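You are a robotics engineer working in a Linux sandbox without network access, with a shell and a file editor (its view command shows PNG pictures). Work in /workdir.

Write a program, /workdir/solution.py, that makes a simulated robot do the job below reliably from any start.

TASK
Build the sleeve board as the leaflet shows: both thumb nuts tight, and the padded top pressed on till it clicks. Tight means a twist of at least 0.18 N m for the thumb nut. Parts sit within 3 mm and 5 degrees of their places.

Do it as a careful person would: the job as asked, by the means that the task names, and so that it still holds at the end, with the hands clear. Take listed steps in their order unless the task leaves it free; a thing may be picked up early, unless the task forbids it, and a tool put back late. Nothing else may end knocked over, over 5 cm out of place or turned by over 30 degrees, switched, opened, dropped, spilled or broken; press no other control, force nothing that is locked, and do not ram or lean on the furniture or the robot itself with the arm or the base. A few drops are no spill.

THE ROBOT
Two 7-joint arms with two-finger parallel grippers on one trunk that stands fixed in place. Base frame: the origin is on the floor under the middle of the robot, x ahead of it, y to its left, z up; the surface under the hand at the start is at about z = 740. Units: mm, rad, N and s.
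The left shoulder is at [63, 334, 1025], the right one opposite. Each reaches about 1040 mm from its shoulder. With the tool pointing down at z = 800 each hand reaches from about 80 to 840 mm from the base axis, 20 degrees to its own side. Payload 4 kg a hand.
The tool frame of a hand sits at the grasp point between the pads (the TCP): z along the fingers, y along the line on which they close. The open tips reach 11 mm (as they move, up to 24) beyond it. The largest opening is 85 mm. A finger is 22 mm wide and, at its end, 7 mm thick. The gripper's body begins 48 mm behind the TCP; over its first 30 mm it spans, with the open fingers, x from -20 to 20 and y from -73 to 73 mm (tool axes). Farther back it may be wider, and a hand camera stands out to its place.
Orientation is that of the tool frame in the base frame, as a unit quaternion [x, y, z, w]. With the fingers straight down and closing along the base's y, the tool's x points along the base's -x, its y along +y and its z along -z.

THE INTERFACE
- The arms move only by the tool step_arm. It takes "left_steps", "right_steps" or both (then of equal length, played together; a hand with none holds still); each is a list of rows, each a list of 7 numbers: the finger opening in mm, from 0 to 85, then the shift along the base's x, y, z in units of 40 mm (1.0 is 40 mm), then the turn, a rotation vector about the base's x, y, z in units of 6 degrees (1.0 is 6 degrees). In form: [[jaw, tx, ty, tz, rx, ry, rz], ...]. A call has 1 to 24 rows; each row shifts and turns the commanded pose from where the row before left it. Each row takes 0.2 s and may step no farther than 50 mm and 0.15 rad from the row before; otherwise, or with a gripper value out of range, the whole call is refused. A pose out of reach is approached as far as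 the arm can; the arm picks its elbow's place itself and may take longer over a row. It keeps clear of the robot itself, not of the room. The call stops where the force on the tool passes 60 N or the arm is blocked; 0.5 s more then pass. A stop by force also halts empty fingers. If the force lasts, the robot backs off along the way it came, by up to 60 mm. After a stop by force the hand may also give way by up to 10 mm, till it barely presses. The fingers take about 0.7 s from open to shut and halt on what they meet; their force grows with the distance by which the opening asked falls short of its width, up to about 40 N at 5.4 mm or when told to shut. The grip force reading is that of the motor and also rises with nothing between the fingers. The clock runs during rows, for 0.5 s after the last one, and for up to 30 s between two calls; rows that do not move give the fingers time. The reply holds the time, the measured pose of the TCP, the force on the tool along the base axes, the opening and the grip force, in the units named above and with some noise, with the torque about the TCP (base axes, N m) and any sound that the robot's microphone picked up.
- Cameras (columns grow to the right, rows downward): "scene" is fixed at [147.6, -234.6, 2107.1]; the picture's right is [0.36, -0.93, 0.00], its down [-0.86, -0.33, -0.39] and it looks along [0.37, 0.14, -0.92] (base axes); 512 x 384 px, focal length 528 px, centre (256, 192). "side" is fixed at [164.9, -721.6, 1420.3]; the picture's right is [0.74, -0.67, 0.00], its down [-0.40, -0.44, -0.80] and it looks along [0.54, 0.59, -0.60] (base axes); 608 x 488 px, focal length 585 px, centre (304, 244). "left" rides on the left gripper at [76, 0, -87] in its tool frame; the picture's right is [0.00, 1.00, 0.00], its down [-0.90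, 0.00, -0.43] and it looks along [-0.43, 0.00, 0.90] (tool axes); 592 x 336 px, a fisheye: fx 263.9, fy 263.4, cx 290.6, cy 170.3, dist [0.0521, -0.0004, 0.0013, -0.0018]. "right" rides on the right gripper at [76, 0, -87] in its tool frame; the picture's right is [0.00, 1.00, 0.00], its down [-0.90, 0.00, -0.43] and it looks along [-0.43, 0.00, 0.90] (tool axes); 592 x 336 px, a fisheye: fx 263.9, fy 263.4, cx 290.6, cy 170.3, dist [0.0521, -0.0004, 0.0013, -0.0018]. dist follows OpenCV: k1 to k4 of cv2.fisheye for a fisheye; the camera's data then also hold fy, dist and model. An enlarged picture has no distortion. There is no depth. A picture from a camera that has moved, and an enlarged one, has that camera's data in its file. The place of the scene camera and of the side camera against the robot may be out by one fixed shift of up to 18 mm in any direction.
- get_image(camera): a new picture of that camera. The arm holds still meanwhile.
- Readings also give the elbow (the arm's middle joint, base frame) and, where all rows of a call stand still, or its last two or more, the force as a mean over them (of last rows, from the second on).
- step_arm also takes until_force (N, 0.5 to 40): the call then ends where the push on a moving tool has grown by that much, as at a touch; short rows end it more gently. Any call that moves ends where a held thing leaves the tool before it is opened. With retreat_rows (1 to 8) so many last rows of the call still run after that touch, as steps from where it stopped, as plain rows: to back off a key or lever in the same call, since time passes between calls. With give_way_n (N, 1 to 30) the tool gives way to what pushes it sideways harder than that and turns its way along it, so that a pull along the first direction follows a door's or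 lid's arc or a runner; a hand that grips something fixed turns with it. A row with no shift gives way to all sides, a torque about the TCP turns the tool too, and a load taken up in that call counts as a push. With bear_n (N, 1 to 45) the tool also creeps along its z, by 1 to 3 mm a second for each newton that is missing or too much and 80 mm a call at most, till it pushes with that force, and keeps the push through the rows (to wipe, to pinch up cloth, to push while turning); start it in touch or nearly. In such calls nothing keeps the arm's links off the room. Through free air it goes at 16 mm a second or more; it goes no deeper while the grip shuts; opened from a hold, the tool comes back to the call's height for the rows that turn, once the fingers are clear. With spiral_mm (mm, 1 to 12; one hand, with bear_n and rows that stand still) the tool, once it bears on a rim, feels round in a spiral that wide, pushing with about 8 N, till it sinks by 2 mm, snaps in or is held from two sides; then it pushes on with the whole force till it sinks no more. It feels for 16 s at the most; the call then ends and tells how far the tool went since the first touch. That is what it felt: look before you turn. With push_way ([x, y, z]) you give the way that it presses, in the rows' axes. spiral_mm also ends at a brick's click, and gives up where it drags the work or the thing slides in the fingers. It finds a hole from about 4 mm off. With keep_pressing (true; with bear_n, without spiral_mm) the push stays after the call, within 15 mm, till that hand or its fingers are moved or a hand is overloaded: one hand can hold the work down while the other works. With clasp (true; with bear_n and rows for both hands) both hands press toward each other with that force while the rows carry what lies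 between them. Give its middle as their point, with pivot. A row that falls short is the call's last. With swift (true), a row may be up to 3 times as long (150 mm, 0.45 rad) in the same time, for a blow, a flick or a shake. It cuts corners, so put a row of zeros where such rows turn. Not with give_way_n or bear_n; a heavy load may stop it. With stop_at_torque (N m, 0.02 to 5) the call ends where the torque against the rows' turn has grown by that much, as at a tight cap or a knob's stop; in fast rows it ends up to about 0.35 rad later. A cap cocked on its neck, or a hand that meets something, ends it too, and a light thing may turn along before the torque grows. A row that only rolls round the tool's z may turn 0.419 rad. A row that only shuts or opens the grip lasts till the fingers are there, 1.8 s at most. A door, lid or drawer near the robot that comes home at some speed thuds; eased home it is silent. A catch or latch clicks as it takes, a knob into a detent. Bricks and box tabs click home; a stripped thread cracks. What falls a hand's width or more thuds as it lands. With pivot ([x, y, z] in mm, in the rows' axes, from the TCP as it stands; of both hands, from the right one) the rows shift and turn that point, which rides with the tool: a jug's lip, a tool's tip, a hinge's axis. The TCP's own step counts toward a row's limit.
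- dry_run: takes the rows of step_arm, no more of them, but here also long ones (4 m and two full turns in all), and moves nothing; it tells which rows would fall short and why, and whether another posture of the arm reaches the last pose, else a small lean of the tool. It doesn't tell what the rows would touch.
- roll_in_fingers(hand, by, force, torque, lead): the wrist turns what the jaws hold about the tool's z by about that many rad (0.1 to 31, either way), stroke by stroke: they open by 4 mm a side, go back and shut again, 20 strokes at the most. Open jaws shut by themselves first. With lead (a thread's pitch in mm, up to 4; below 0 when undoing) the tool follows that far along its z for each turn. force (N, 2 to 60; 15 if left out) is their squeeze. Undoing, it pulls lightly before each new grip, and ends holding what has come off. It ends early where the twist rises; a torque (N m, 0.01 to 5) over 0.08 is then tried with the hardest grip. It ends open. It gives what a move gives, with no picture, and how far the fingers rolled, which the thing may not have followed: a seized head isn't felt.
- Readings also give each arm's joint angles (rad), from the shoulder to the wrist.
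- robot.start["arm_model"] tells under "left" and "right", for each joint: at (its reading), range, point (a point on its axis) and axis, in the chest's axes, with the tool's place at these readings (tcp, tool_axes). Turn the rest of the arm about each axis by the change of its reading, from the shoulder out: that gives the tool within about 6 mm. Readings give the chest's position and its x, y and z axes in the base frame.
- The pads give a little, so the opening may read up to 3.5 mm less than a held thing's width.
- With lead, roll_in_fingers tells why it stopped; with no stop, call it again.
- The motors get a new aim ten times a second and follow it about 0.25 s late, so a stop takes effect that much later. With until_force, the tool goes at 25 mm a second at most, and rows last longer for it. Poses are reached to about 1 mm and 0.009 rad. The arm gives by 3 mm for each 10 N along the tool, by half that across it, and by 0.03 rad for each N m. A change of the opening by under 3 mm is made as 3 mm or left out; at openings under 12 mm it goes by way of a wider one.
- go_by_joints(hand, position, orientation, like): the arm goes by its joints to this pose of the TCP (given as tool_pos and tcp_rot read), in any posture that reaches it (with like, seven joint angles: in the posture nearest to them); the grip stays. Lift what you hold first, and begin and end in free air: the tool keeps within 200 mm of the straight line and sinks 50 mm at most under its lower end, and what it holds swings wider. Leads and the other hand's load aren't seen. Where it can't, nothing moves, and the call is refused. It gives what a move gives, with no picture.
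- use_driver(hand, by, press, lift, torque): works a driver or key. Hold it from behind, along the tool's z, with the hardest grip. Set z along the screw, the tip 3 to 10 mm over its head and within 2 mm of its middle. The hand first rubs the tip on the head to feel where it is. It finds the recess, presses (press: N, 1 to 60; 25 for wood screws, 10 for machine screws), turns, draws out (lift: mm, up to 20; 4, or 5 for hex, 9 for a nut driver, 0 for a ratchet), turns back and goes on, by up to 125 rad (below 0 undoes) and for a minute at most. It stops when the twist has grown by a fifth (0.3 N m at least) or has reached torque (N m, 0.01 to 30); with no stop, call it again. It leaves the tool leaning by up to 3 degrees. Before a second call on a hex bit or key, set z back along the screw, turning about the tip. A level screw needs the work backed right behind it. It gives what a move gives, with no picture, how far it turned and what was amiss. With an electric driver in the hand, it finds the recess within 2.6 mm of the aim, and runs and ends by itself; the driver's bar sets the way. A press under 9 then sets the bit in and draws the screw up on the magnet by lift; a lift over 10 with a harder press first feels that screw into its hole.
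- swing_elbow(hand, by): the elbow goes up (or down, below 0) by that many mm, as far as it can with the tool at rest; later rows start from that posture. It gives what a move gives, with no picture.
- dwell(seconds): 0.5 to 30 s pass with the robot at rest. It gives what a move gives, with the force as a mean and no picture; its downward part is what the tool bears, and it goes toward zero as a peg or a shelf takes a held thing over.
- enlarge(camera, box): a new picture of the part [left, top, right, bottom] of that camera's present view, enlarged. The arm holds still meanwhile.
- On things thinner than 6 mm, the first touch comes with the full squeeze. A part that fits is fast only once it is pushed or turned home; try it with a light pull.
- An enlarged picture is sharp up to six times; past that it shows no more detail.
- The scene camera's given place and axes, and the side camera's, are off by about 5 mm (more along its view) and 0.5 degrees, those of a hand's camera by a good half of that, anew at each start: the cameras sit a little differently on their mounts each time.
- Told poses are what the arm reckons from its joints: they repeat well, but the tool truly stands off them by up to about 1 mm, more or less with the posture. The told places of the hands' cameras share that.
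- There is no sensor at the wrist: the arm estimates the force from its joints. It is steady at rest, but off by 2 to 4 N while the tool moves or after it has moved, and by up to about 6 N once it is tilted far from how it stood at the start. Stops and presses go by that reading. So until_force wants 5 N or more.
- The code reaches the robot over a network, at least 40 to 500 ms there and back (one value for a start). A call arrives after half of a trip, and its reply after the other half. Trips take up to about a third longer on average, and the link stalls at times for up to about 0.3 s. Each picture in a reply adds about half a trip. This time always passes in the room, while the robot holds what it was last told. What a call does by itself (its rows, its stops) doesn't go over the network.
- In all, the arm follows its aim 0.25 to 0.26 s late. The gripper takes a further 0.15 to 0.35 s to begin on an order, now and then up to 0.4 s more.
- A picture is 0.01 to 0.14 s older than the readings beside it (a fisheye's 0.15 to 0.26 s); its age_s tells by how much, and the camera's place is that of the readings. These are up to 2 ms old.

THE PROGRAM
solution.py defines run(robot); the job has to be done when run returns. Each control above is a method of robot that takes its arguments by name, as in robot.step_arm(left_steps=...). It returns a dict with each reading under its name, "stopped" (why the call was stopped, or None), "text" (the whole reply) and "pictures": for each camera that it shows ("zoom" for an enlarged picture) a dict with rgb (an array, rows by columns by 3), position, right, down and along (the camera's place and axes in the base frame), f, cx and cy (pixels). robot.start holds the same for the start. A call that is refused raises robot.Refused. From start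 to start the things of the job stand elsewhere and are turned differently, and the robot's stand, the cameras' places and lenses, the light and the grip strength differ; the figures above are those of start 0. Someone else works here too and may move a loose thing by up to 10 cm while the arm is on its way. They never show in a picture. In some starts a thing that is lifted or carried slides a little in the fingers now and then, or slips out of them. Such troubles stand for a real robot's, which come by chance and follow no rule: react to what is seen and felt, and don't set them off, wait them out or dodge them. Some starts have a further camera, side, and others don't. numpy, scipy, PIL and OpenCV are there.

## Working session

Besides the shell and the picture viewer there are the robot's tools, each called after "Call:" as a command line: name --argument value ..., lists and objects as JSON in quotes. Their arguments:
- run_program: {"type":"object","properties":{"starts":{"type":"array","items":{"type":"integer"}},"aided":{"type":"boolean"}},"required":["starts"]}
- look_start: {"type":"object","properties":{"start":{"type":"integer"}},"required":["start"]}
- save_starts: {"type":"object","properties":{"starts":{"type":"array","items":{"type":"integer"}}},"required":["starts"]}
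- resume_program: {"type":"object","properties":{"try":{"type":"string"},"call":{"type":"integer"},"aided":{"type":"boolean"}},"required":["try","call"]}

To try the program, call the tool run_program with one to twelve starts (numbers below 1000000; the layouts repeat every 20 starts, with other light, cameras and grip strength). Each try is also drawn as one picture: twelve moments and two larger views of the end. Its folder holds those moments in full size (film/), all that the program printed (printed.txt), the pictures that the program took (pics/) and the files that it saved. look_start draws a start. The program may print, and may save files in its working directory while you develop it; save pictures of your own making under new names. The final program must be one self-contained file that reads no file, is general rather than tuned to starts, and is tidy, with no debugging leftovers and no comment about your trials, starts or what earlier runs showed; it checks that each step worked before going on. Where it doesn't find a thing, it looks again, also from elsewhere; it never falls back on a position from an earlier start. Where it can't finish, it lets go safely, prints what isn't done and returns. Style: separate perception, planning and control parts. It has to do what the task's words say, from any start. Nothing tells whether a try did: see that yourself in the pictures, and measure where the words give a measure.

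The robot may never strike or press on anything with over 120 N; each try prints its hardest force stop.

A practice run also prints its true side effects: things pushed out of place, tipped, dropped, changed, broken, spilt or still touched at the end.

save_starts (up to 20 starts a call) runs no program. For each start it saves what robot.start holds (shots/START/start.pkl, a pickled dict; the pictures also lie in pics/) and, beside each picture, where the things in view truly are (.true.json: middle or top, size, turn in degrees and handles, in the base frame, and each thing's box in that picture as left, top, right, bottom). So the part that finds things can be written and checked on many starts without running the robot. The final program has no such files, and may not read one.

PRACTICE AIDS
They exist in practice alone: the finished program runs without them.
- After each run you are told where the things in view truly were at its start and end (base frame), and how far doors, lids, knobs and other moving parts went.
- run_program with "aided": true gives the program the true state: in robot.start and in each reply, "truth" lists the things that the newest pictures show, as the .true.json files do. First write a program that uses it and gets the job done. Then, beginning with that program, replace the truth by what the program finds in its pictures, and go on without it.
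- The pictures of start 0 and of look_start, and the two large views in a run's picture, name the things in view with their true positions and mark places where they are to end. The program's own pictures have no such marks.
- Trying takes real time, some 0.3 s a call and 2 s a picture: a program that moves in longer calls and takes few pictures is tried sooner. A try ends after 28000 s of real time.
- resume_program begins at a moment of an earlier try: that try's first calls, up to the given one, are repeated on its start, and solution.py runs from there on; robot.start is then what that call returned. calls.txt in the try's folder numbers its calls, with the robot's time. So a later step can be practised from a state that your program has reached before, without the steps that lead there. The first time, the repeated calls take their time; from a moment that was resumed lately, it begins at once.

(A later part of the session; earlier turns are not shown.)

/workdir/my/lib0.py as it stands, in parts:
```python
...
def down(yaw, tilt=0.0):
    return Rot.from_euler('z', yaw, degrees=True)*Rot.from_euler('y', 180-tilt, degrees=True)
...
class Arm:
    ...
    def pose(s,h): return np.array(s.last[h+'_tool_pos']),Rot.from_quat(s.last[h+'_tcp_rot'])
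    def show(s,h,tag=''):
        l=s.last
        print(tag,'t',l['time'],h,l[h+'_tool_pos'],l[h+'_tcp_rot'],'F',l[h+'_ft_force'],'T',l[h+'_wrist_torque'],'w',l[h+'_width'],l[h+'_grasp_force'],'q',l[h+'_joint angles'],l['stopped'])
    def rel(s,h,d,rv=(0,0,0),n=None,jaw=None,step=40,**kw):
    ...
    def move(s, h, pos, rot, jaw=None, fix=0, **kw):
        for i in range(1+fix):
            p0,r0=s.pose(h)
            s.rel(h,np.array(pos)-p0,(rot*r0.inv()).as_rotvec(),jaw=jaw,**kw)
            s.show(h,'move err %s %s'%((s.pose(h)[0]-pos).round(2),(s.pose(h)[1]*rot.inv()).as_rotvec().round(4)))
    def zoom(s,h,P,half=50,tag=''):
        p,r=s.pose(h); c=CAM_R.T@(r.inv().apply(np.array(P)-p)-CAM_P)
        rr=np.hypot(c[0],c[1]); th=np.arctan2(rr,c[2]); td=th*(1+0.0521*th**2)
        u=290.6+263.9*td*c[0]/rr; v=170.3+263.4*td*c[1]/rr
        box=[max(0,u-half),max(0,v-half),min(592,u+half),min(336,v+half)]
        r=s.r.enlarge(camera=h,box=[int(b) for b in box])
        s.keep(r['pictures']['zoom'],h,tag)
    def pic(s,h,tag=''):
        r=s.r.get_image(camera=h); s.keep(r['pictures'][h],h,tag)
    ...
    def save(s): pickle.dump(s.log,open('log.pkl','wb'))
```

```bash
cd /workdir; cut -c1-290 runs/003_start0/printed.txt; ls runs/003_start0; cat > my/logmont.py <<'EOF'
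import sys,pickle,cv2,numpy as np
log=pickle.load(open(sys.argv[1],'rb')); out=sys.argv[2]; cols=int(sys.argv[3]); size=int(sys.argv[4]); sel=sys.argv[5:]
t=[]
for k,e in enumerate(log):
    if sel and not (e['tag'] in sel or str(k) in sel): continue
    i=e['pic']['rgb'][...,::-1]; s=size/max(i.shape[:2]); i=cv2.resize(i,None,fx=s,fy=s,interpolation=cv2.INTER_AREA)
    c=np.zeros((size,size,3),np.uint8); c[:i.shape[0],:i.shape[1]]=i[:size,:size]
    cv2.putText(c,f"{k} {e['tag']}",(3,14),0,0.45,(0,255,255),1); t.append(c)
while len(t)%cols: t.append(t[0]*0)
cv2.imwrite(out,np.vstack([np.hstack(t[k:k+cols]) for k in range(0,len(t),cols)]))
EOF
python3 my/logmont.py runs/003_start0/log.pkl my/a.png 4 400 washer nut post;  python3 my/logmont.py runs/003_start0/log.pkl my/b.png 4 400 bolt0 bolt1 base
```

```text
move err [ 0.7  0.7 -0.4] [ 0.002 -0.002 -0.002] t 2.5 right [450.7, -349.3, 1049.6] [0.001, 1.0, 0.001, 0.001] F [0.9, -0.1, -2.0] T [0.11, 0.25, 0.09] w 85.1 0.1 q [-0.585, 0.272, -0.691, 1.597, 0.176, 1.333, 3.011] None
move err [-0.4 -0.8  0.5] [-0.002  0.006 -0.   ] t 4.1 right [449.6, -350.8, 1050.5] [0.0, 1.0, -0.001, -0.003] F [2.6, -0.5, -1.9] T [0.09, 0.44, 0.09] w 85.1 0.0 q [-0.583, 0.274, -0.689, 1.592, 0.178, 1.346, 3.012] None
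move err [-0.2  0.4 -0.4] [ 0.002 -0.004  0.   ] t 4.9 right [449.8, -349.6, 1049.6] [0.0, 1.0, 0.001, 0.002] F [1.6, -0.8, -1.6] T [0.16, 0.34, 0.14] w 85.1 0.0 q [-0.586, 0.271, -0.691, 1.599, 0.175, 1.333, 3.014] None
move err [ 0.1 -0.2 -0.1] [0.004 0.    0.   ] t 6.2 left [560.1, 239.8, 999.9] [0.0, 1.0, 0.002, 0.0] F [1.2, 0.1, 0.1] T [-0.15, 0.35, -0.02] w 85.1 0.0 q [0.696, 0.625, 0.935, 1.351, -0.494, 1.408, -2.918] None
move err [-0.3  0.  -0.2] [ 0.    -0.002  0.   ] t 6.9 left [559.7, 240.0, 999.8] [0.0, 1.0, 0.0, 0.001] F [-0.1, 0.6, 0.5] T [-0.2, 0.17, -0.02] w 85.1 0.0 q [0.696, 0.621, 0.935, 1.356, -0.496, 1.403, -2.915] None
move err [ 0.3  1.1 -0.6] [-0.004  0.006 -0.   ] t 8.6 left [584.3, 193.1, 869.4] [0.0, 1.0, -0.002, -0.003] F [1.0, 0.6, 0.6] T [-0.11, 0.15, 0.02] w 45.1 0.0 q [0.696, 0.826, 0.834, 1.431, -0.637, 1.171, -2.913] None
move err [-0.3  0.   0.7] [-0.002 -0.006 -0.   ] t 9.3 left [583.7, 192.0, 870.7] [0.0, 1.0, -0.001, 0.003] F [1.4, -1.0, 0.0] T [0.07, 0.22, 0.11] w 45.1 0.0 q [0.707, 0.82, 0.838, 1.442, -0.635, 1.159, -2.916] None
move err [-0.1 -1.1 -0.1] [ 0.0017 -0.001  -0.0045] t 11.6 left [583.9, 190.9, 869.9] [0.502, 0.865, 0.001, 0.0] F [1.0, -0.7, 0.2] T [0.13, 0.08, 0.03] w 45.1 0.0 q [0.583, 0.757, 0.579, 1.428, -0.436, 1.086, -2.016] None
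move err [0.1 0.1 0.5] [ 0.0037 -0.0025  0.0018] t 13.8 left [584.1, 192.1, 870.5] [0.866, 0.501, 0.002, -0.001] F [1.0, -1.2, 0.2] T [0.07, 0.14, -0.03] w 45.1 0.2 q [0.436, 0.717, 0.312, 1.422, -0.232, 1.037, -1.126] None
move err [ 0.1 -0.1 -1. ] [-0.    -0.    -0.002] t 16.1 left [584.1, 191.9, 869.0] [1.0, -0.001, 0.0, 0.0] F [1.3, -0.5, -0.3] T [0.0, 0.26, 0.07] w 45.1 0.0 q [0.276, 0.71, 0.037, 1.415, -0.028, 1.016, -0.234] None
move err [0.2 0.1 0.9] [-0.0028  0.      0.0028] t 19.2 left [584.2, 192.1, 870.9] [0.706, 0.708, -0.001, 0.001] F [1.2, -1.0, 0.3] T [-0.03, 0.26, -0.08] w 45.1 0.0 q [0.501, 0.731, 0.438, 1.426, -0.337, 1.058, -1.569] None
move err [ 0.2 -0.8 -0.8] [0.002 0.    0.002] t 22.2 left [639.2, 194.2, 869.2] [-0.001, 1.0, 0.001, 0.0] F [0.2, 0.2, 0.7] T [0.0, -0.01, 0.0] w 45.1 0.0 q [0.595, 0.92, 0.796, 1.197, -0.635, 1.269, -2.969] None
move err [-0.3  0.4 -0.2] [0.002 0.    0.   ] t 22.9 left [638.7, 195.4, 869.8] [0.0, 1.0, 0.001, 0.0] F [0.6, 0.7, 0.3] T [-0.08, 0.06, 0.02] w 45.1 0.0 q [0.593, 0.918, 0.796, 1.201, -0.635, 1.267, -2.964] None
move err [-0.4 -0.2  0.5] [-0.0017  0.001  -0.0045] t 25.2 left [638.6, 194.8, 870.5] [0.502, 0.865, -0.001, 0.0] F [1.0, -0.3, -0.2] T [0.11, 0.11, 0.1] w 45.1 0.0 q [0.503, 0.867, 0.576, 1.192, -0.461, 1.208, -2.019] None
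move err [ 0.5 -0.1 -0.3] [0.0035 0.002  0.0045] t 27.6 left [639.5, 194.9, 869.7] [0.865, 0.502, 0.0, -0.002] F [0.6, -0.5, -0.7] T [-0.09, 0.07, -0.08] w 45.1 0.1 q [0.387, 0.838, 0.33, 1.182, -0.26, 1.166, -1.11] None
move err [-0.6 -0.7 -0.6] [ 0.004 -0.    -0.   ] t 29.8 left [638.4, 194.3, 869.4] [1.0, 0.0, 0.0, -0.002] F [1.3, -0.9, -0.8] T [0.07, 0.2, -0.11] w 45.1 0.0 q [0.264, 0.822, 0.072, 1.182, -0.054, 1.138, -0.194] None
move err [ 0.5  0.5 -0.2] [ 0.0042 -0.0014  0.0028] t 33.0 left [639.5, 195.5, 869.8] [0.706, 0.708, 0.002, -0.001] F [0.7, -0.5, 0.0] T [0.12, 0.25, -0.01] w 45.1 0.1 q [0.443, 0.846, 0.447, 1.19, -0.353, 1.178, -1.571] None
move err [-0.4  0.   0.2] [-0.002  0.002 -0.   ] t 36.0 left [700.6, 198.0, 870.2] [1.0, 0.0, -0.001, 0.001] F [2.2, -0.5, 0.0] T [-0.07, 0.29, -0.05] w 45.1 0.1 q [0.23, 0.981, 0.084, 0.841, -0.073, 1.323, -0.166] None
move err [-0.8 -0.3 -0.2] [-0.0014 -0.0014 -0.0028] t 39.1 left [700.2, 197.7, 869.8] [0.708, 0.706, 0.0, 0.001] F [0.9, -0.4, -0.8] T [0.02, 0.0, -0.04] w 45.1 0.0 q [0.353, 0.993, 0.417, 0.862, -0.358, 1.34, -1.599] None
move err [ 0.9 -0.3  0.6] [0.002 0.    0.004] t 42.2 left [701.9, 197.7, 870.6] [-0.002, 1.0, 0.001, 0.0] F [0.3, 0.1, 0.5] T [0.01, 0.14, -0.08] w 45.1 0.0 q [0.442, 1.04, 0.702, 0.85, -0.597, 1.408, -3.074] None
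move err [-0.3  0.3  0.1] [-0.     0.     0.002] t 42.9 left [700.7, 198.3, 870.1] [-0.001, 1.0, 0.0, 0.0] F [0.1, 0.6, -0.2] T [-0.07, 0.1, -0.12] w 45.1 0.1 q [0.443, 1.035, 0.7, 0.862, -0.597, 1.403, -3.067] None
move err [-0.4 -0.1 -0.3] [ 0.    -0.002 -0.006] t 44.6 left [599.6, 199.9, 949.7] [0.003, 1.0, 0.0, 0.001] F [3.2, -1.0, -0.4] T [0.05, 0.61, -0.13] w 45.1 0.0 q [0.632, 0.738, 0.785, 1.257, -0.511, 1.344, -3.005] None
move err [ 4.  21.6 -5.7] [ 0.    -0.002 -0.002] t 47.1 left [564.0, 21.6, 994.3] [0.001, 1.0, 0.0, 0.001] F [0.5, -0.7, -1.0] T [-0.15, 0.13, 0.0] w 45.1 0.1 q [1.012, 1.216, 1.923, 0.995, -1.443, 2.047, -3.061] None
move err [-4.6 16.  37.2] [-0.006 -0.004 -0.008] t 48.3 left [568.4, 6.0, 947.2] [0.004, 1.0, -0.003, 0.002] F [1.6, 0.8, -0.6] T [-0.18, 0.18, -0.06] w 45.1 0.0 q [1.023, 1.335, 1.993, 1.047, -1.576, 2.049, -3.063] None
move err [-0.9 -0.3 -0.8] [-0.0045  0.0003  0.0017] t 50.5 left [572.1, -10.3, 909.2] [0.499, 0.866, -0.002, 0.001] F [0.3, -0.3, 0.1] T [-0.1, 0.08, -0.05] w 45.1 0.1 q [1.065, 1.187, 1.527, 1.049, -1.218, 1.723, -2.093] None
move err [0.5 0.5 0.4] [ 0.     -0.     -0.0017] t 52.9 left [573.5, -9.5, 910.4] [0.866, 0.499, 0.0, 0.0] F [1.2, 0.2, 0.2] T [0.0, 0.22, -0.1] w 45.1 0.1 q [1.052, 1.147, 1.44, 1.037, -1.14, 1.677, -1.068] None
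move err [ 0.3 -0.1  1.1] [ 0.    -0.002 -0.   ] t 55.1 left [573.3, -10.1, 911.1] [1.0, 0.0, 0.001, 0.0] F [1.6, 0.1, 0.5] T [-0.03, 0.17, -0.08] w 45.1 0.0 q [1.042, 1.094, 1.321, 1.038, -1.038, 1.613, -0.052] None
move err [-0.7 -0.8 -1.3] [ 0.0057 -0.0057 -0.    ] t 58.3 left [572.3, -10.8, 908.7] [0.707, 0.707, 0.004, 0.0] F [0.6, -0.1, -0.5] T [-0.05, 0.07, -0.02] w 45.1 0.1 q [1.066, 1.169, 1.487, 1.044, -1.175, 1.696, -1.583] None
move err [0.4 0.7 0.7] [-0.004 -0.008  0.006] t 61.2 left [452.4, 20.7, 910.7] [-0.003, 1.0, -0.002, 0.004] F [1.0, -1.2, 0.2] T [0.06, 0.19, -0.06] w 45.1 0.1 q [1.374, 1.21, 1.768, 1.564, -1.21, 1.751, -2.887] None
move err [ 0.6 -0.2  0.5] [ 0.0089 -0.0005 -0.0045] t 63.5 left [452.6, 19.8, 910.5] [0.502, 0.865, 0.004, -0.002] F [1.1, -0.5, -0.2] T [0.04, 0.1, -0.09] w 45.1 0.0 q [1.382, 1.112, 1.63, 1.55, -1.103, 1.63, -1.892] None
move err [-0.1  0.  -0.6] [0.0005 0.0072 0.0018] t 65.9 left [451.9, 20.0, 909.4] [0.866, 0.501, -0.003, -0.002] F [0.5, -0.6, -0.9] T [-0.05, 0.11, -0.07] w 45.1 0.2 q [1.368, 1.009, 1.484, 1.55, -1.004, 1.517, -0.911] None
move err [-0.5 -0.1 -0.4] [ 0.002  0.002 -0.006] t 68.1 left [451.5, 19.9, 909.6] [1.0, -0.003, -0.001, -0.001] F [1.5, -0.4, -0.1] T [-0.09, 0.11, 0.02] w 45.1 0.0 q [1.339, 0.883, 1.293, 1.553, -0.859, 1.372, 0.044] None
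move err [-0.9 -0.6  0.2] [ 0.0042 -0.0071  0.0057] t 71.3 left [451.1, 19.4, 910.2] [0.705, 0.709, 0.004, 0.001] F [0.2, -0.8, -0.7] T [0.13, 0.04, 0.03] w 45.1 0.1 q [1.388, 1.068, 1.576, 1.56, -1.065, 1.573, -1.4] None
move err [0.6 0.  0. ] [-0.004 -0.002 -0.   ] t 74.3 left [450.6, 350.0, 1000.0] [0.0, 1.0, -0.002, 0.001] F [0.5, -0.1, -1.4] T [-0.14, 0.05, 0.0] w 45.1 0.1 q [0.846, 0.958, 1.922, 1.759, -0.897, 1.744, -2.058] None
move err [ 0.3  0.4 -0.5] [-0.006  0.004 -0.   ] t 76.2 right [560.3, -331.6, 859.5] [0.0, 1.0, -0.003, -0.002] F [0.8, 1.1, -1.7] T [-0.23, 0.24, 0.04] w 85.1 0.1 q [-0.335, 0.721, -0.553, 1.569, 0.436, 0.981, 2.786] None
move err [-0.5 -0.3 -0.1] [ 0.    -0.002  0.   ] t 77.5 right [659.5, -332.3, 859.9] [0.0, 1.0, 0.0, 0.001] F [0.5, 1.5, -0.1] T [-0.27, 0.18, -0.11] w 85.1 0.1 q [-0.251, 0.913, -0.536, 1.154, 0.452, 1.185, 2.864] None
move err [ 0.1 -0.7  0. ] [0.004 0.002 0.008] t 79.1 right [760.1, -332.7, 860.0] [-0.004, 1.0, 0.002, -0.001] F [0.4, -0.8, -2.2] T [-0.01, -0.01, -0.13] w 85.1 0.0 q [-0.101, 1.203, -0.503, 0.457, 0.464, 1.532, 3.035] None
move err [0.  0.5 0.3] [ 0.    -0.008 -0.002] t 80.8 right [690.0, -379.5, 1000.3] [0.001, 1.0, 0.0, 0.004] F [-0.3, 0.1, -0.7] T [-0.15, -0.01, -0.03] w 85.1 0.0 q [-0.243, 0.899, -0.543, 0.686, 0.417, 1.621, 3.049] None
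right hand would fall short: row 1 (row 1: joint 7 at its end (1 is at the shoulder); short by 159.0 mm and 0.0 rad; no clear posture reaches the last pose from here)
{'stopped': None, 'text': 'right hand would fall short: row 1 (row 1: joint 6, 7 at its end (1 is at the shoulder); short by 1.0 mm and 1.274 rad; another posture of the arm reaches the last pose)', 'right hand would fall short': 'row 1 (row 1: joint 6, 7 at its end (1 is at the shoulder);
every row is in reach
calls.txt
film
film.png
log.pkl
pics
printed.txt
solution.py
```

View /workdir/my/a.png

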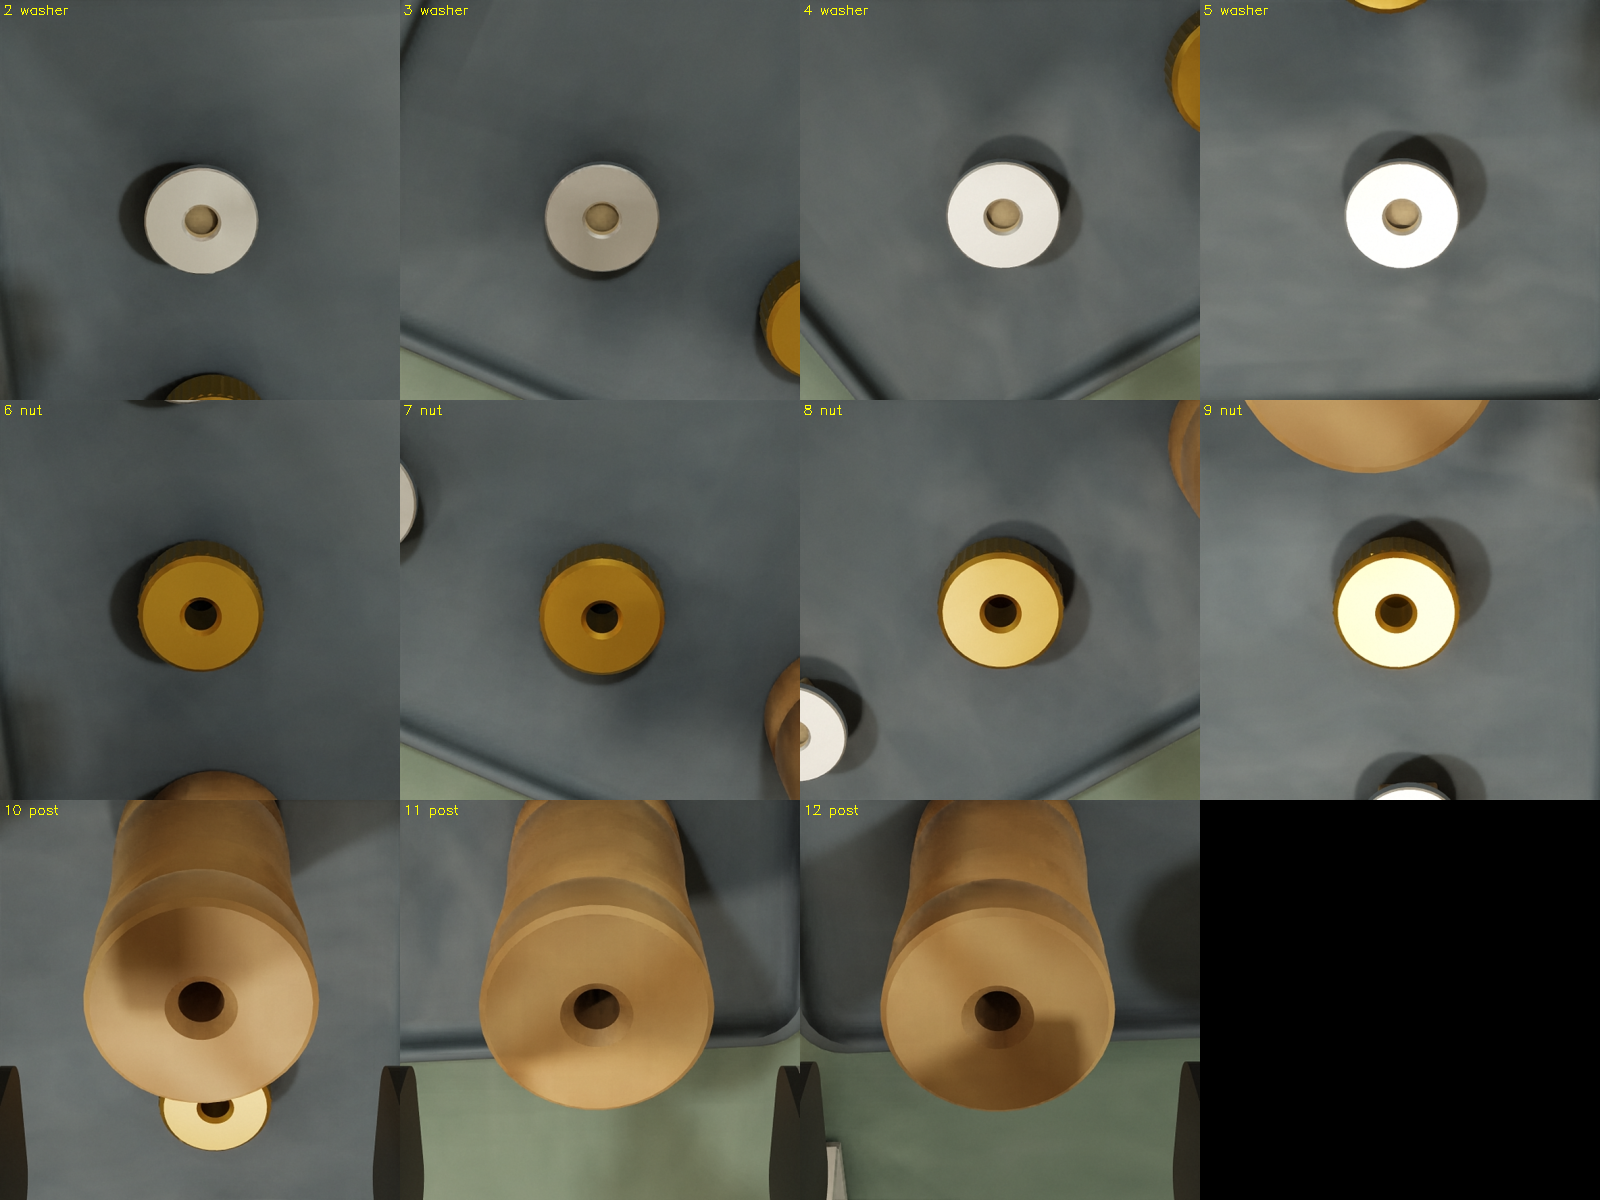

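View /workdir/my/b.png

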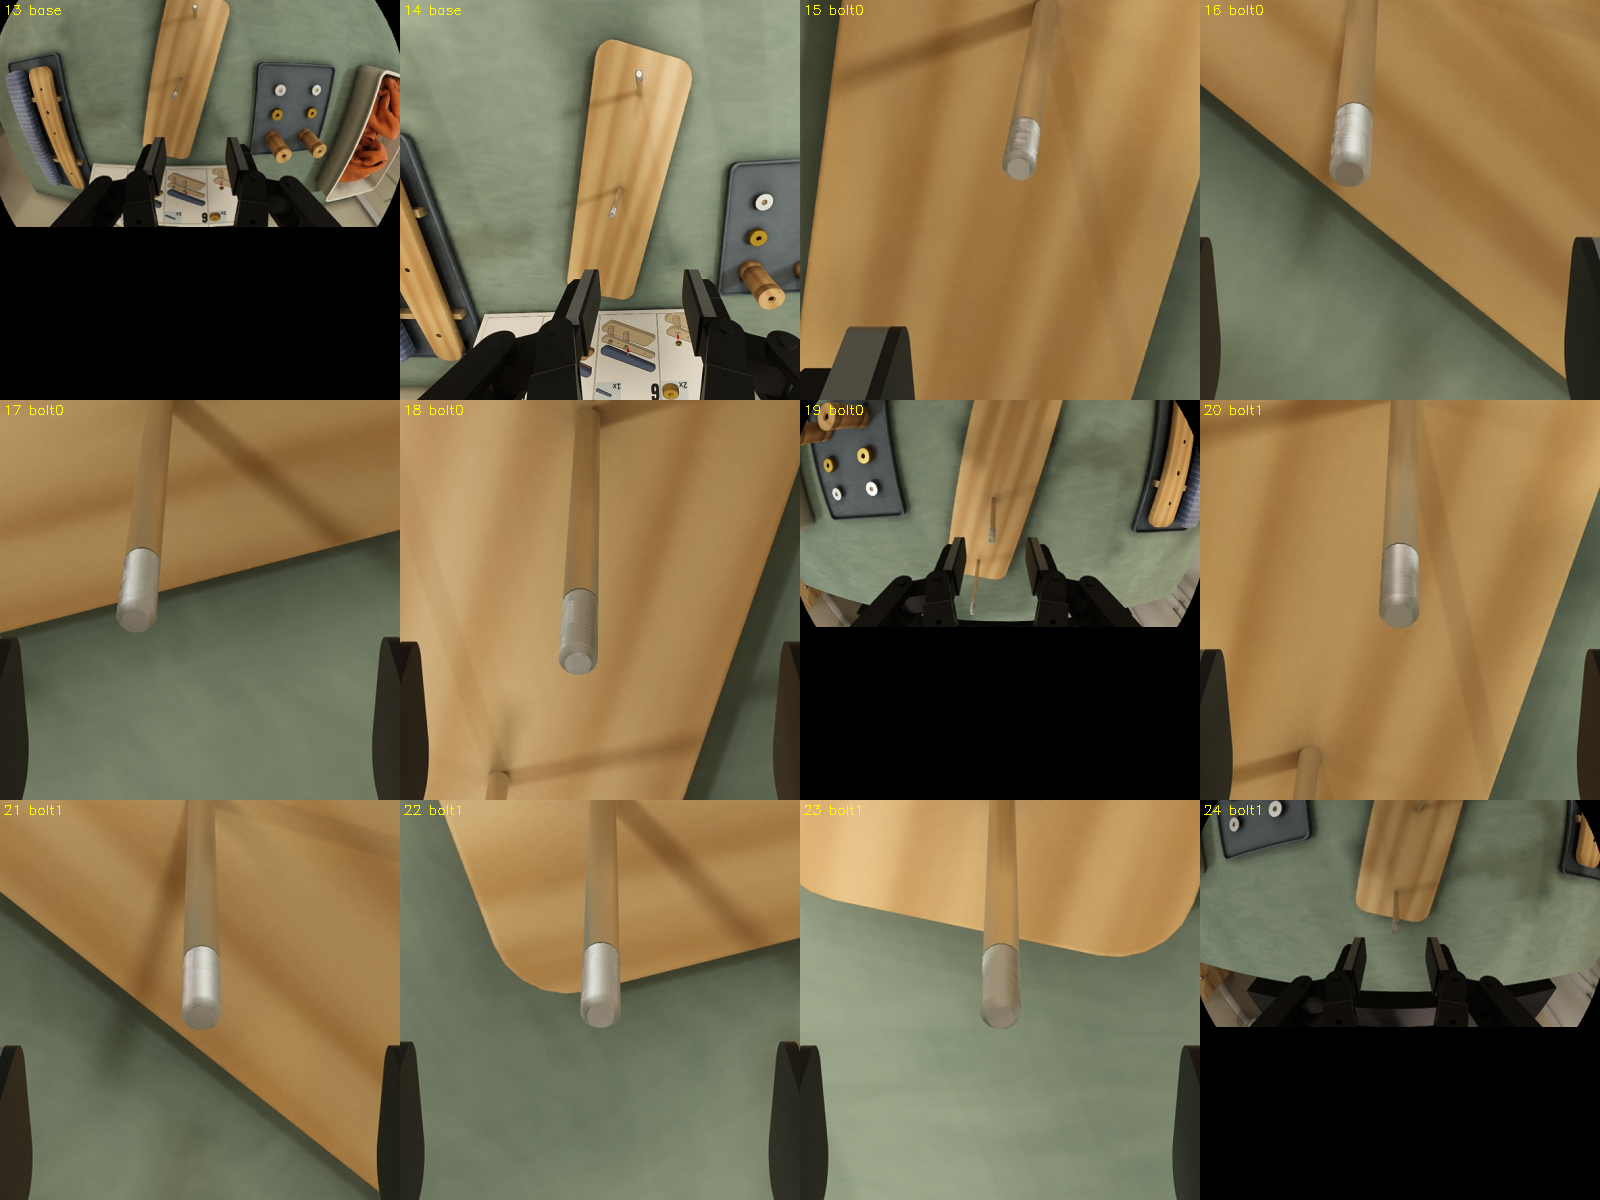

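```bash
cd /workdir; python3 my/logmont.py runs/003_start0/log.pkl my/a.png 3 560 25 26 28 30 31 0
```

```text
(no output)
```

View /workdir/my/a.png

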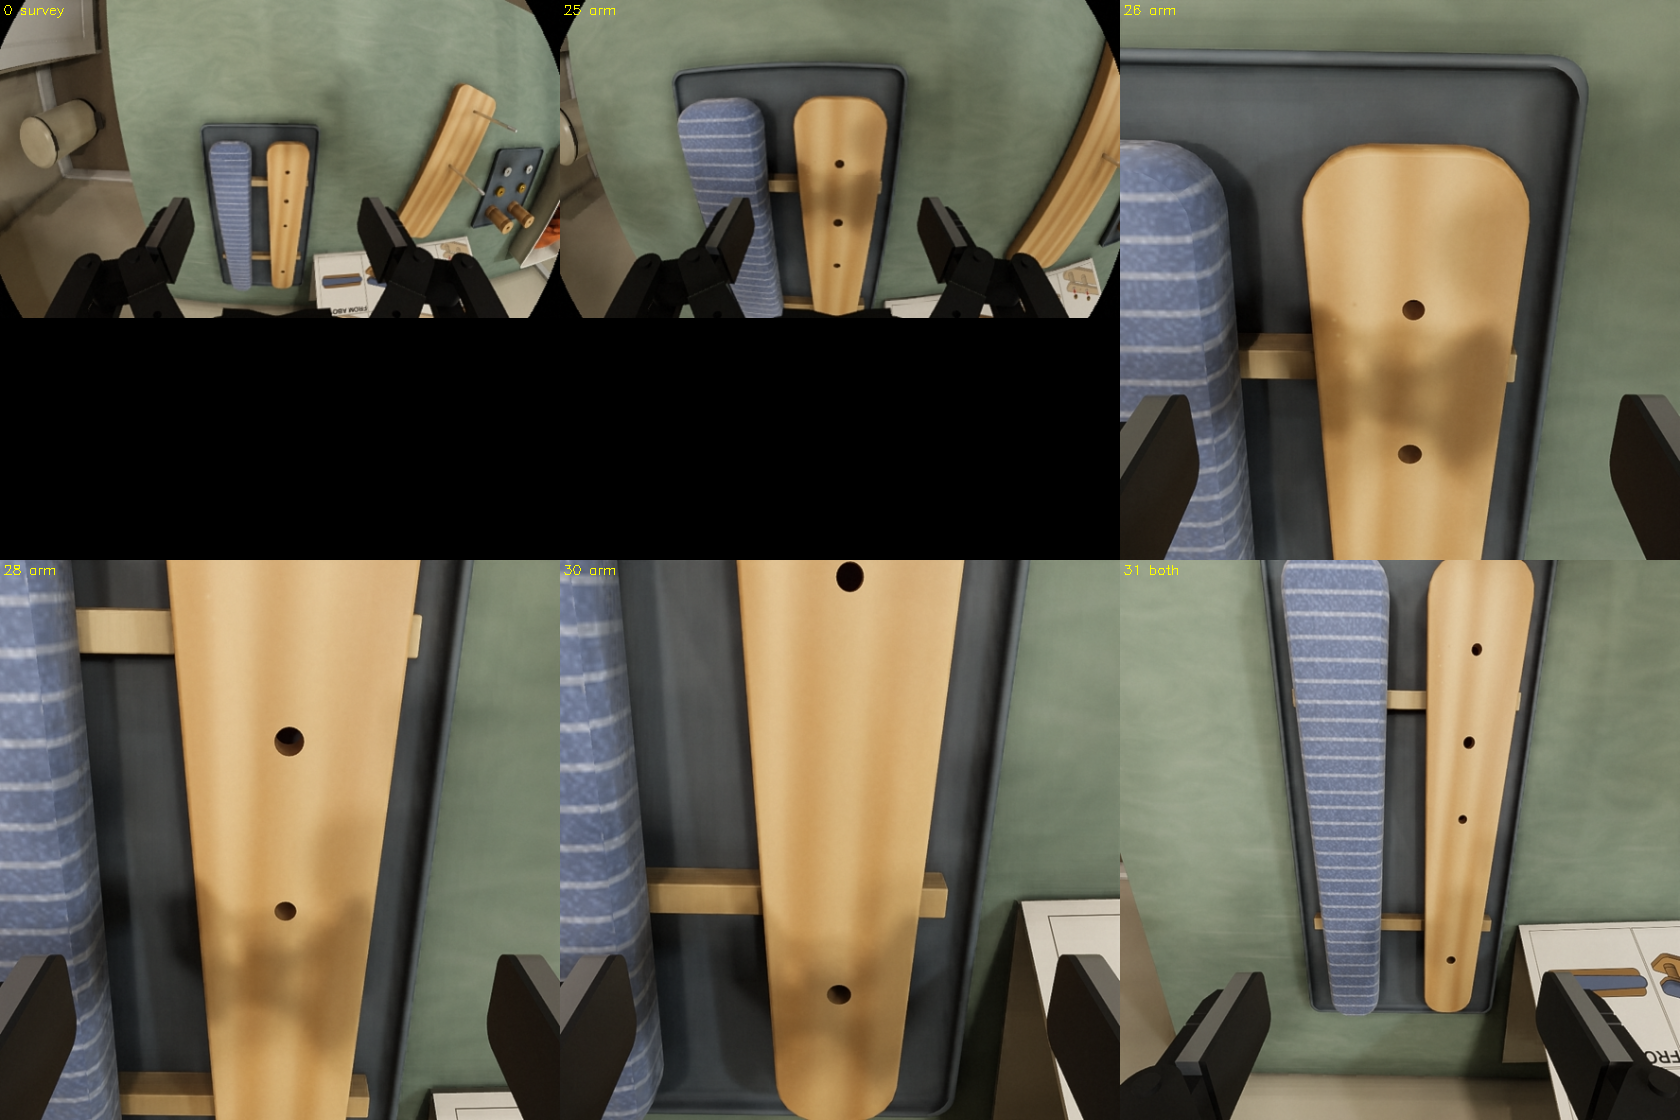

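```bash
cd /workdir; cat > my/cam.py <<'EOF'
import numpy as np, cv2, pickle
def proj(pic,P):
    R=np.array([pic['right'],pic['down'],pic['along']]); c=(np.asarray(P,float)-pic['position'])@R.T
    if pic.get('model')=='fisheye':
        r=np.hypot(c[...,0],c[...,1])+1e-9; th=np.arctan2(r,c[...,2]); k=pic['dist']
        td=th*(1+k[0]*th**2+k[1]*th**4+k[2]*th**6+k[3]*th**8)
        return np.stack([pic['cx']+pic['f']*td*c[...,0]/r,pic['cy']+pic['fy']*td*c[...,1]/r],-1)
    return np.stack([pic['cx']+pic['f']*c[...,0]/c[...,2],pic['cy']+pic['f']*c[...,1]/c[...,2]],-1)
def ortho(pic,c,yaw,z,hl,hw,res):
    u=np.array([np.cos(yaw),np.sin(yaw)]); v=np.array([-u[1],u[0]])
    a=np.arange(-hl,hl+1e-6,res); b=np.arange(-hw,hw+1e-6,res)
    A,B=np.meshgrid(a,b); P=np.dstack([c[0]+A*u[0]+B*v[0],c[1]+A*u[1]+B*v[1],A*0+z])
    uv=proj(pic,P).astype(np.float32)-0.5
    return cv2.remap(pic['rgb'],uv[...,0],uv[...,1],cv2.INTER_LINEAR)
def grid(im,hl,hw,res,step=20):
    im=im[...,::-1].copy()
    for a in range(-int(hl//step)*step,int(hl)+1,step):
        x=int(round((a+hl)/res)); cv2.line(im,(x,0),(x,12),(0,255,255),1); cv2.putText(im,str(a),(x-12,24),0,0.35,(0,255,255),1)
    for b in range(-int(hw//step)*step,int(hw)+1,step):
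        y=int(round((b+hw)/res)); cv2.line(im,(0,y),(12,y),(0,255,255),1); cv2.putText(im,str(b),(14,y+4),0,0.35,(0,255,255),1)
    return im
EOF
python3 -c "
import sys; sys.path.insert(0,'my')
from cam import *
log=pickle.load(open('runs/003_start0/log.pkl','rb'))
t=[]
for k in (26,28,30,31):
    o=ortho(log[k]['pic'],(701,-332),np.radians(179),774,200,45,0.25); t.append(grid(o,200,45,0.25))
    g=o.astype(float).sum(2); m=(g<260).astype(np.uint8); n,l,st,ce=cv2.connectedComponentsWithStats(m)
    for i in range(1,n):
        if 300<st[i,4]<1500: print(k,ce[i]*0.25-(200,45),2*np.sqrt(st[i,4]/np.pi)*0.25)
o=ortho(log[31]['pic'],(700,-426),np.radians(179),786,200,45,0.25); t.append(grid(o,200,45,0.25))
cv2.imwrite('my/a.png',np.vstack(t[:1]+t[2:]))
t=[]
for k,z in ((14,758),(14,867)):
    o=ortho(log[k]['pic'],(578,-11),np.radians(166),z,200,70,0.25); t.append(grid(o,200,70,0.25))
cv2.imwrite('my/b.png',np.vstack(t))
"
```

```text
26 [75.94636872 -1.2047486 ] 8.4393031130315
26 [133.65690209  -1.07142857] 7.041076961170457
28 [75.4017165  -1.14811739] 8.47693675840458
28 [18.61929134 -1.2476378 ] 7.10856486442072
30 [-135.45762712  -10.41918886] 8.107465170875098
30 [-114.94397906   -2.2026178 ] 8.717596304393776
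30 [18.50523349 -1.7020934 ] 7.029765986861405
31 [-112.86571926   -1.31612529] 8.28225696731313
31 [76.86453349 -1.02272727] 8.156394191823509
31 [20.4035009  -1.10143627] 6.657676144954247
31 [134.43975904  -1.00129088] 6.799596382741817
```

View /workdir/my/a.png

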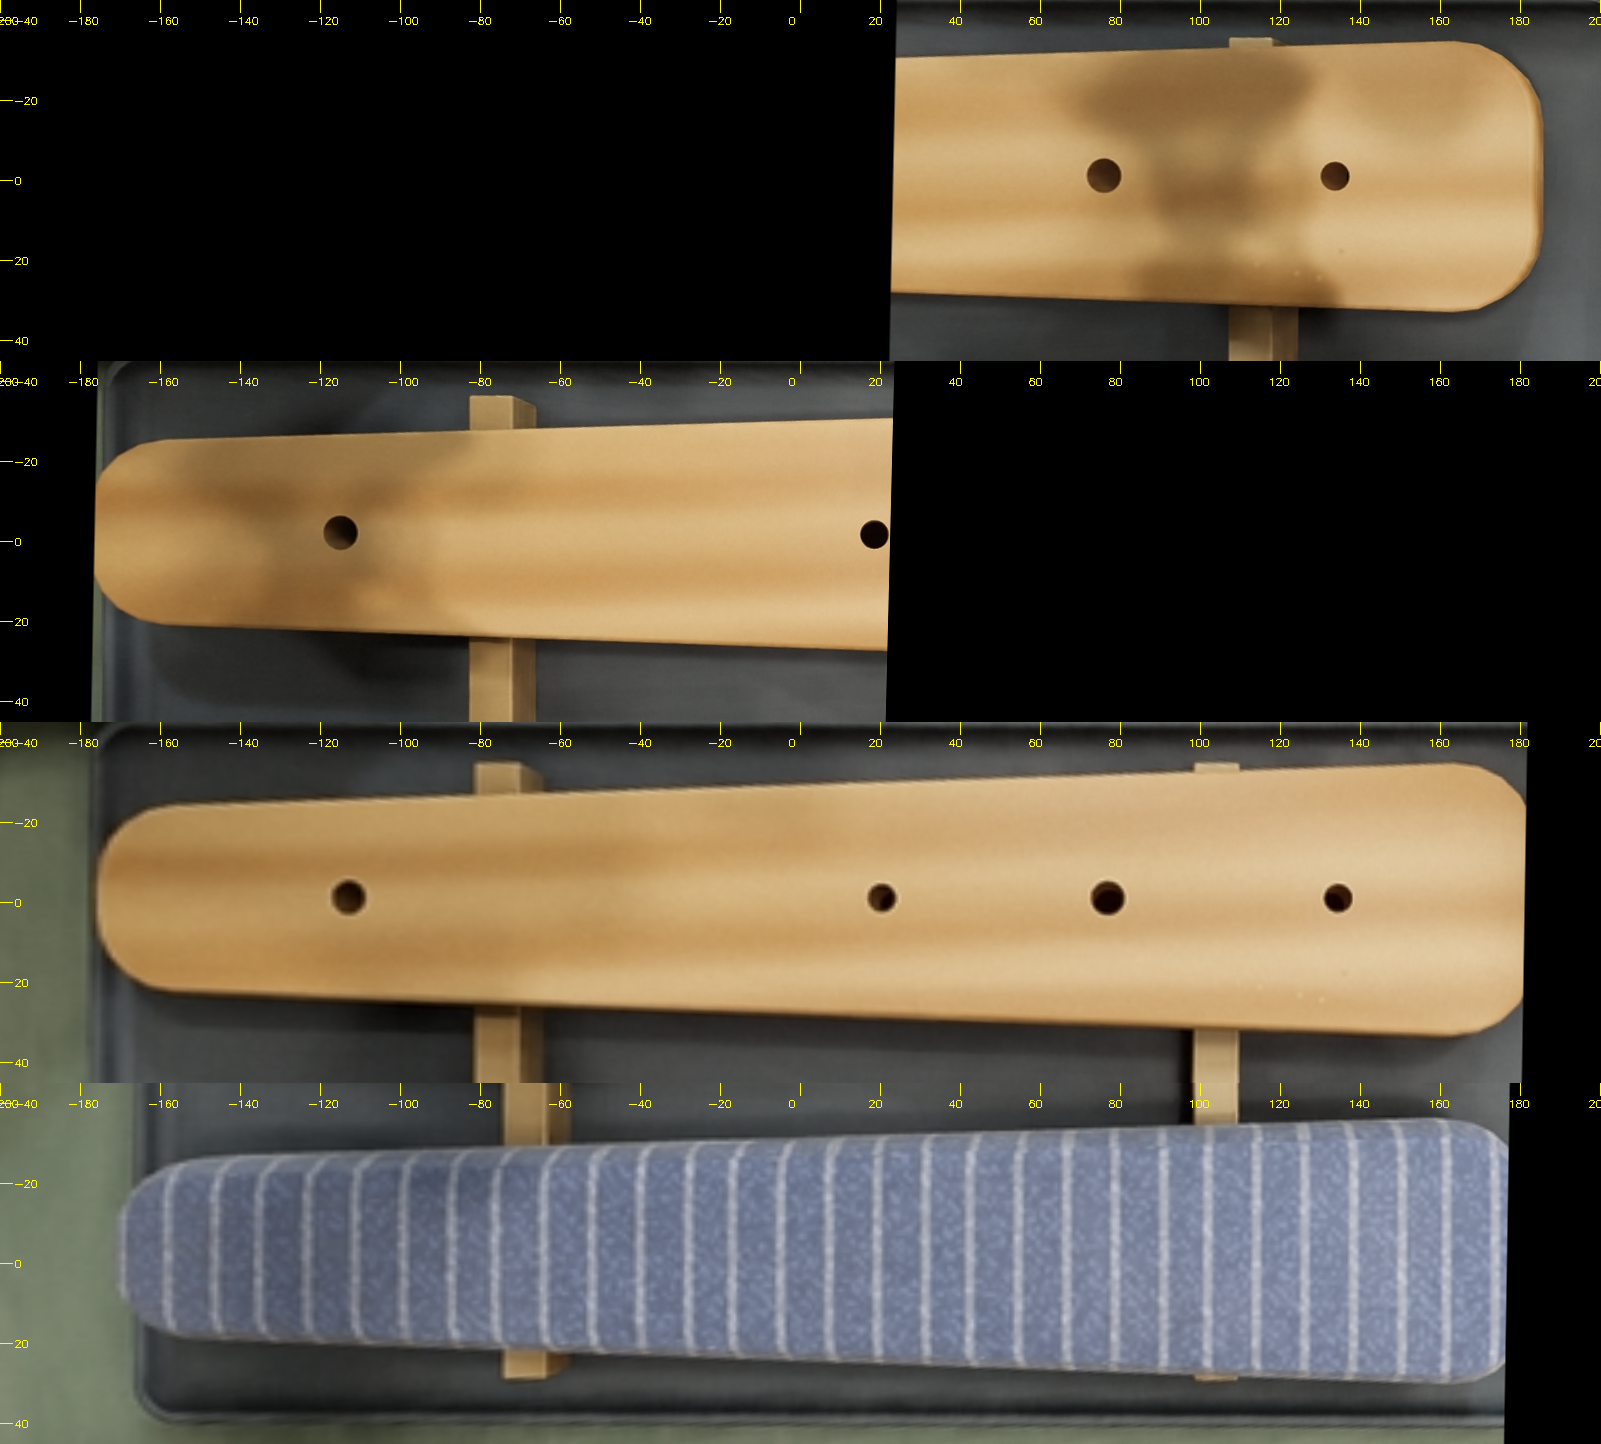

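View /workdir/my/b.png

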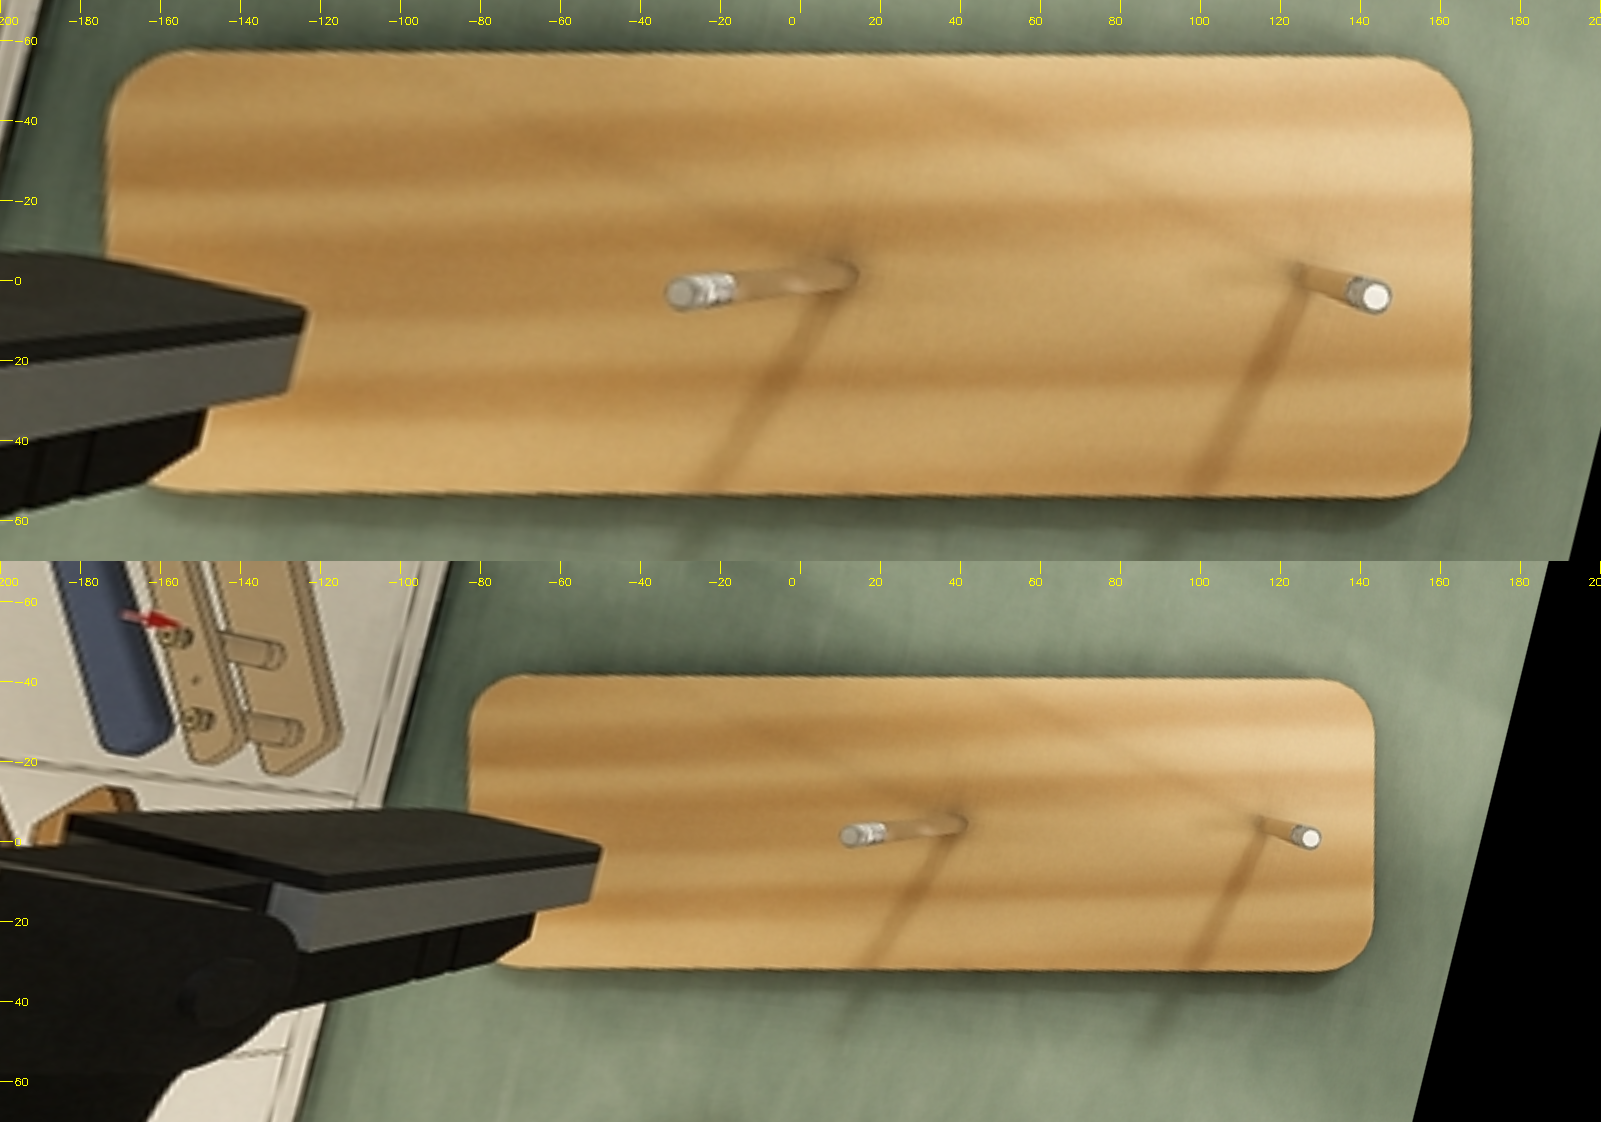

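```bash
cd /workdir; cat > my/e2.py <<'EOF'
def run(robot):
    a=Arm(robot)
    a.move('right',[450,-350,1000],down(-90))
    h='left'
    a.move(h,[420,180,820],down(-90),jaw=40)
    for i in range(3):
        a.last=robot.dwell(seconds=0.5); a.show(h,'dwell')
    for i in range(5):
        a.rel(h,[0,0,0],n=1); a.show(h,'zero')
    for i in range(6):
        a.rel(h,[0.3,0,0],n=1); a.show(h,'x+.3')
    for i in range(6):
        a.rel(h,[0,0,-2],n=2); a.show(h,'z-2')
    for i in range(3):
        a.rel(h,[0,0,-4],n=2,until_force=8); a.show(h,'z-4 uf')
    for j in (24,36,60,80):
        a.move(h,[420,180,775],down(-90),jaw=j)
        a.rel(h,[0,0,-30],n=15,until_force=6); a.show(h,'touch %d'%j)
        print(a.last['text'].split('\n')[0], [k for k in a.last if k not in robot.start])
        a.last=robot.dwell(seconds=0.5); a.show(h,'dwell')
        a.rel(h,[0,0,10]); a.show(h,'up10')
    a.move(h,[420,180,900],down(-90),jaw=0); a.rel(h,[0,0,0],n=4); a.show(h,'shut')
    p,r=a.pose(h); a.zoom(h,p+r.apply([0,0,10]),tag='shut')
    h='right'
    a.move(h,[690,-426,860],down(-181),jaw=85); a.pic(h,'top')
    a.move(h,[690,-426,779],down(-181))
    a.rel(h,[0,0,0],n=1,jaw=0); a.show(h,'grip')
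    a.rel(h,[0,0,60],step=15); a.show(h,'lift'); a.pic(h,'top')
    a.move(h,[450,-250,960],down(-181)); a.pic(h,'top')
    a.move('left',[450,50,1000],down(-90),jaw=85)
    a.move('left',[450,-50,900],down(-90,70),jaw=85)
    a.pic('left','under')
    for P in ([385,-250,940],[560,-250,940]):
        a.zoom('left',P,tag='under')
    a.move(h,[450,-250,960],Rot.from_euler('x',35,degrees=True)*down(-181))
    a.pic('left','under')
    for P in ([385,-250,940],[470,-250,940],[560,-250,940]):
        a.zoom('left',P,70,tag='under')
    a.save()
EOF
cat my/lib0.py my/e2.py > solution.py
```

```text
(no output)
```

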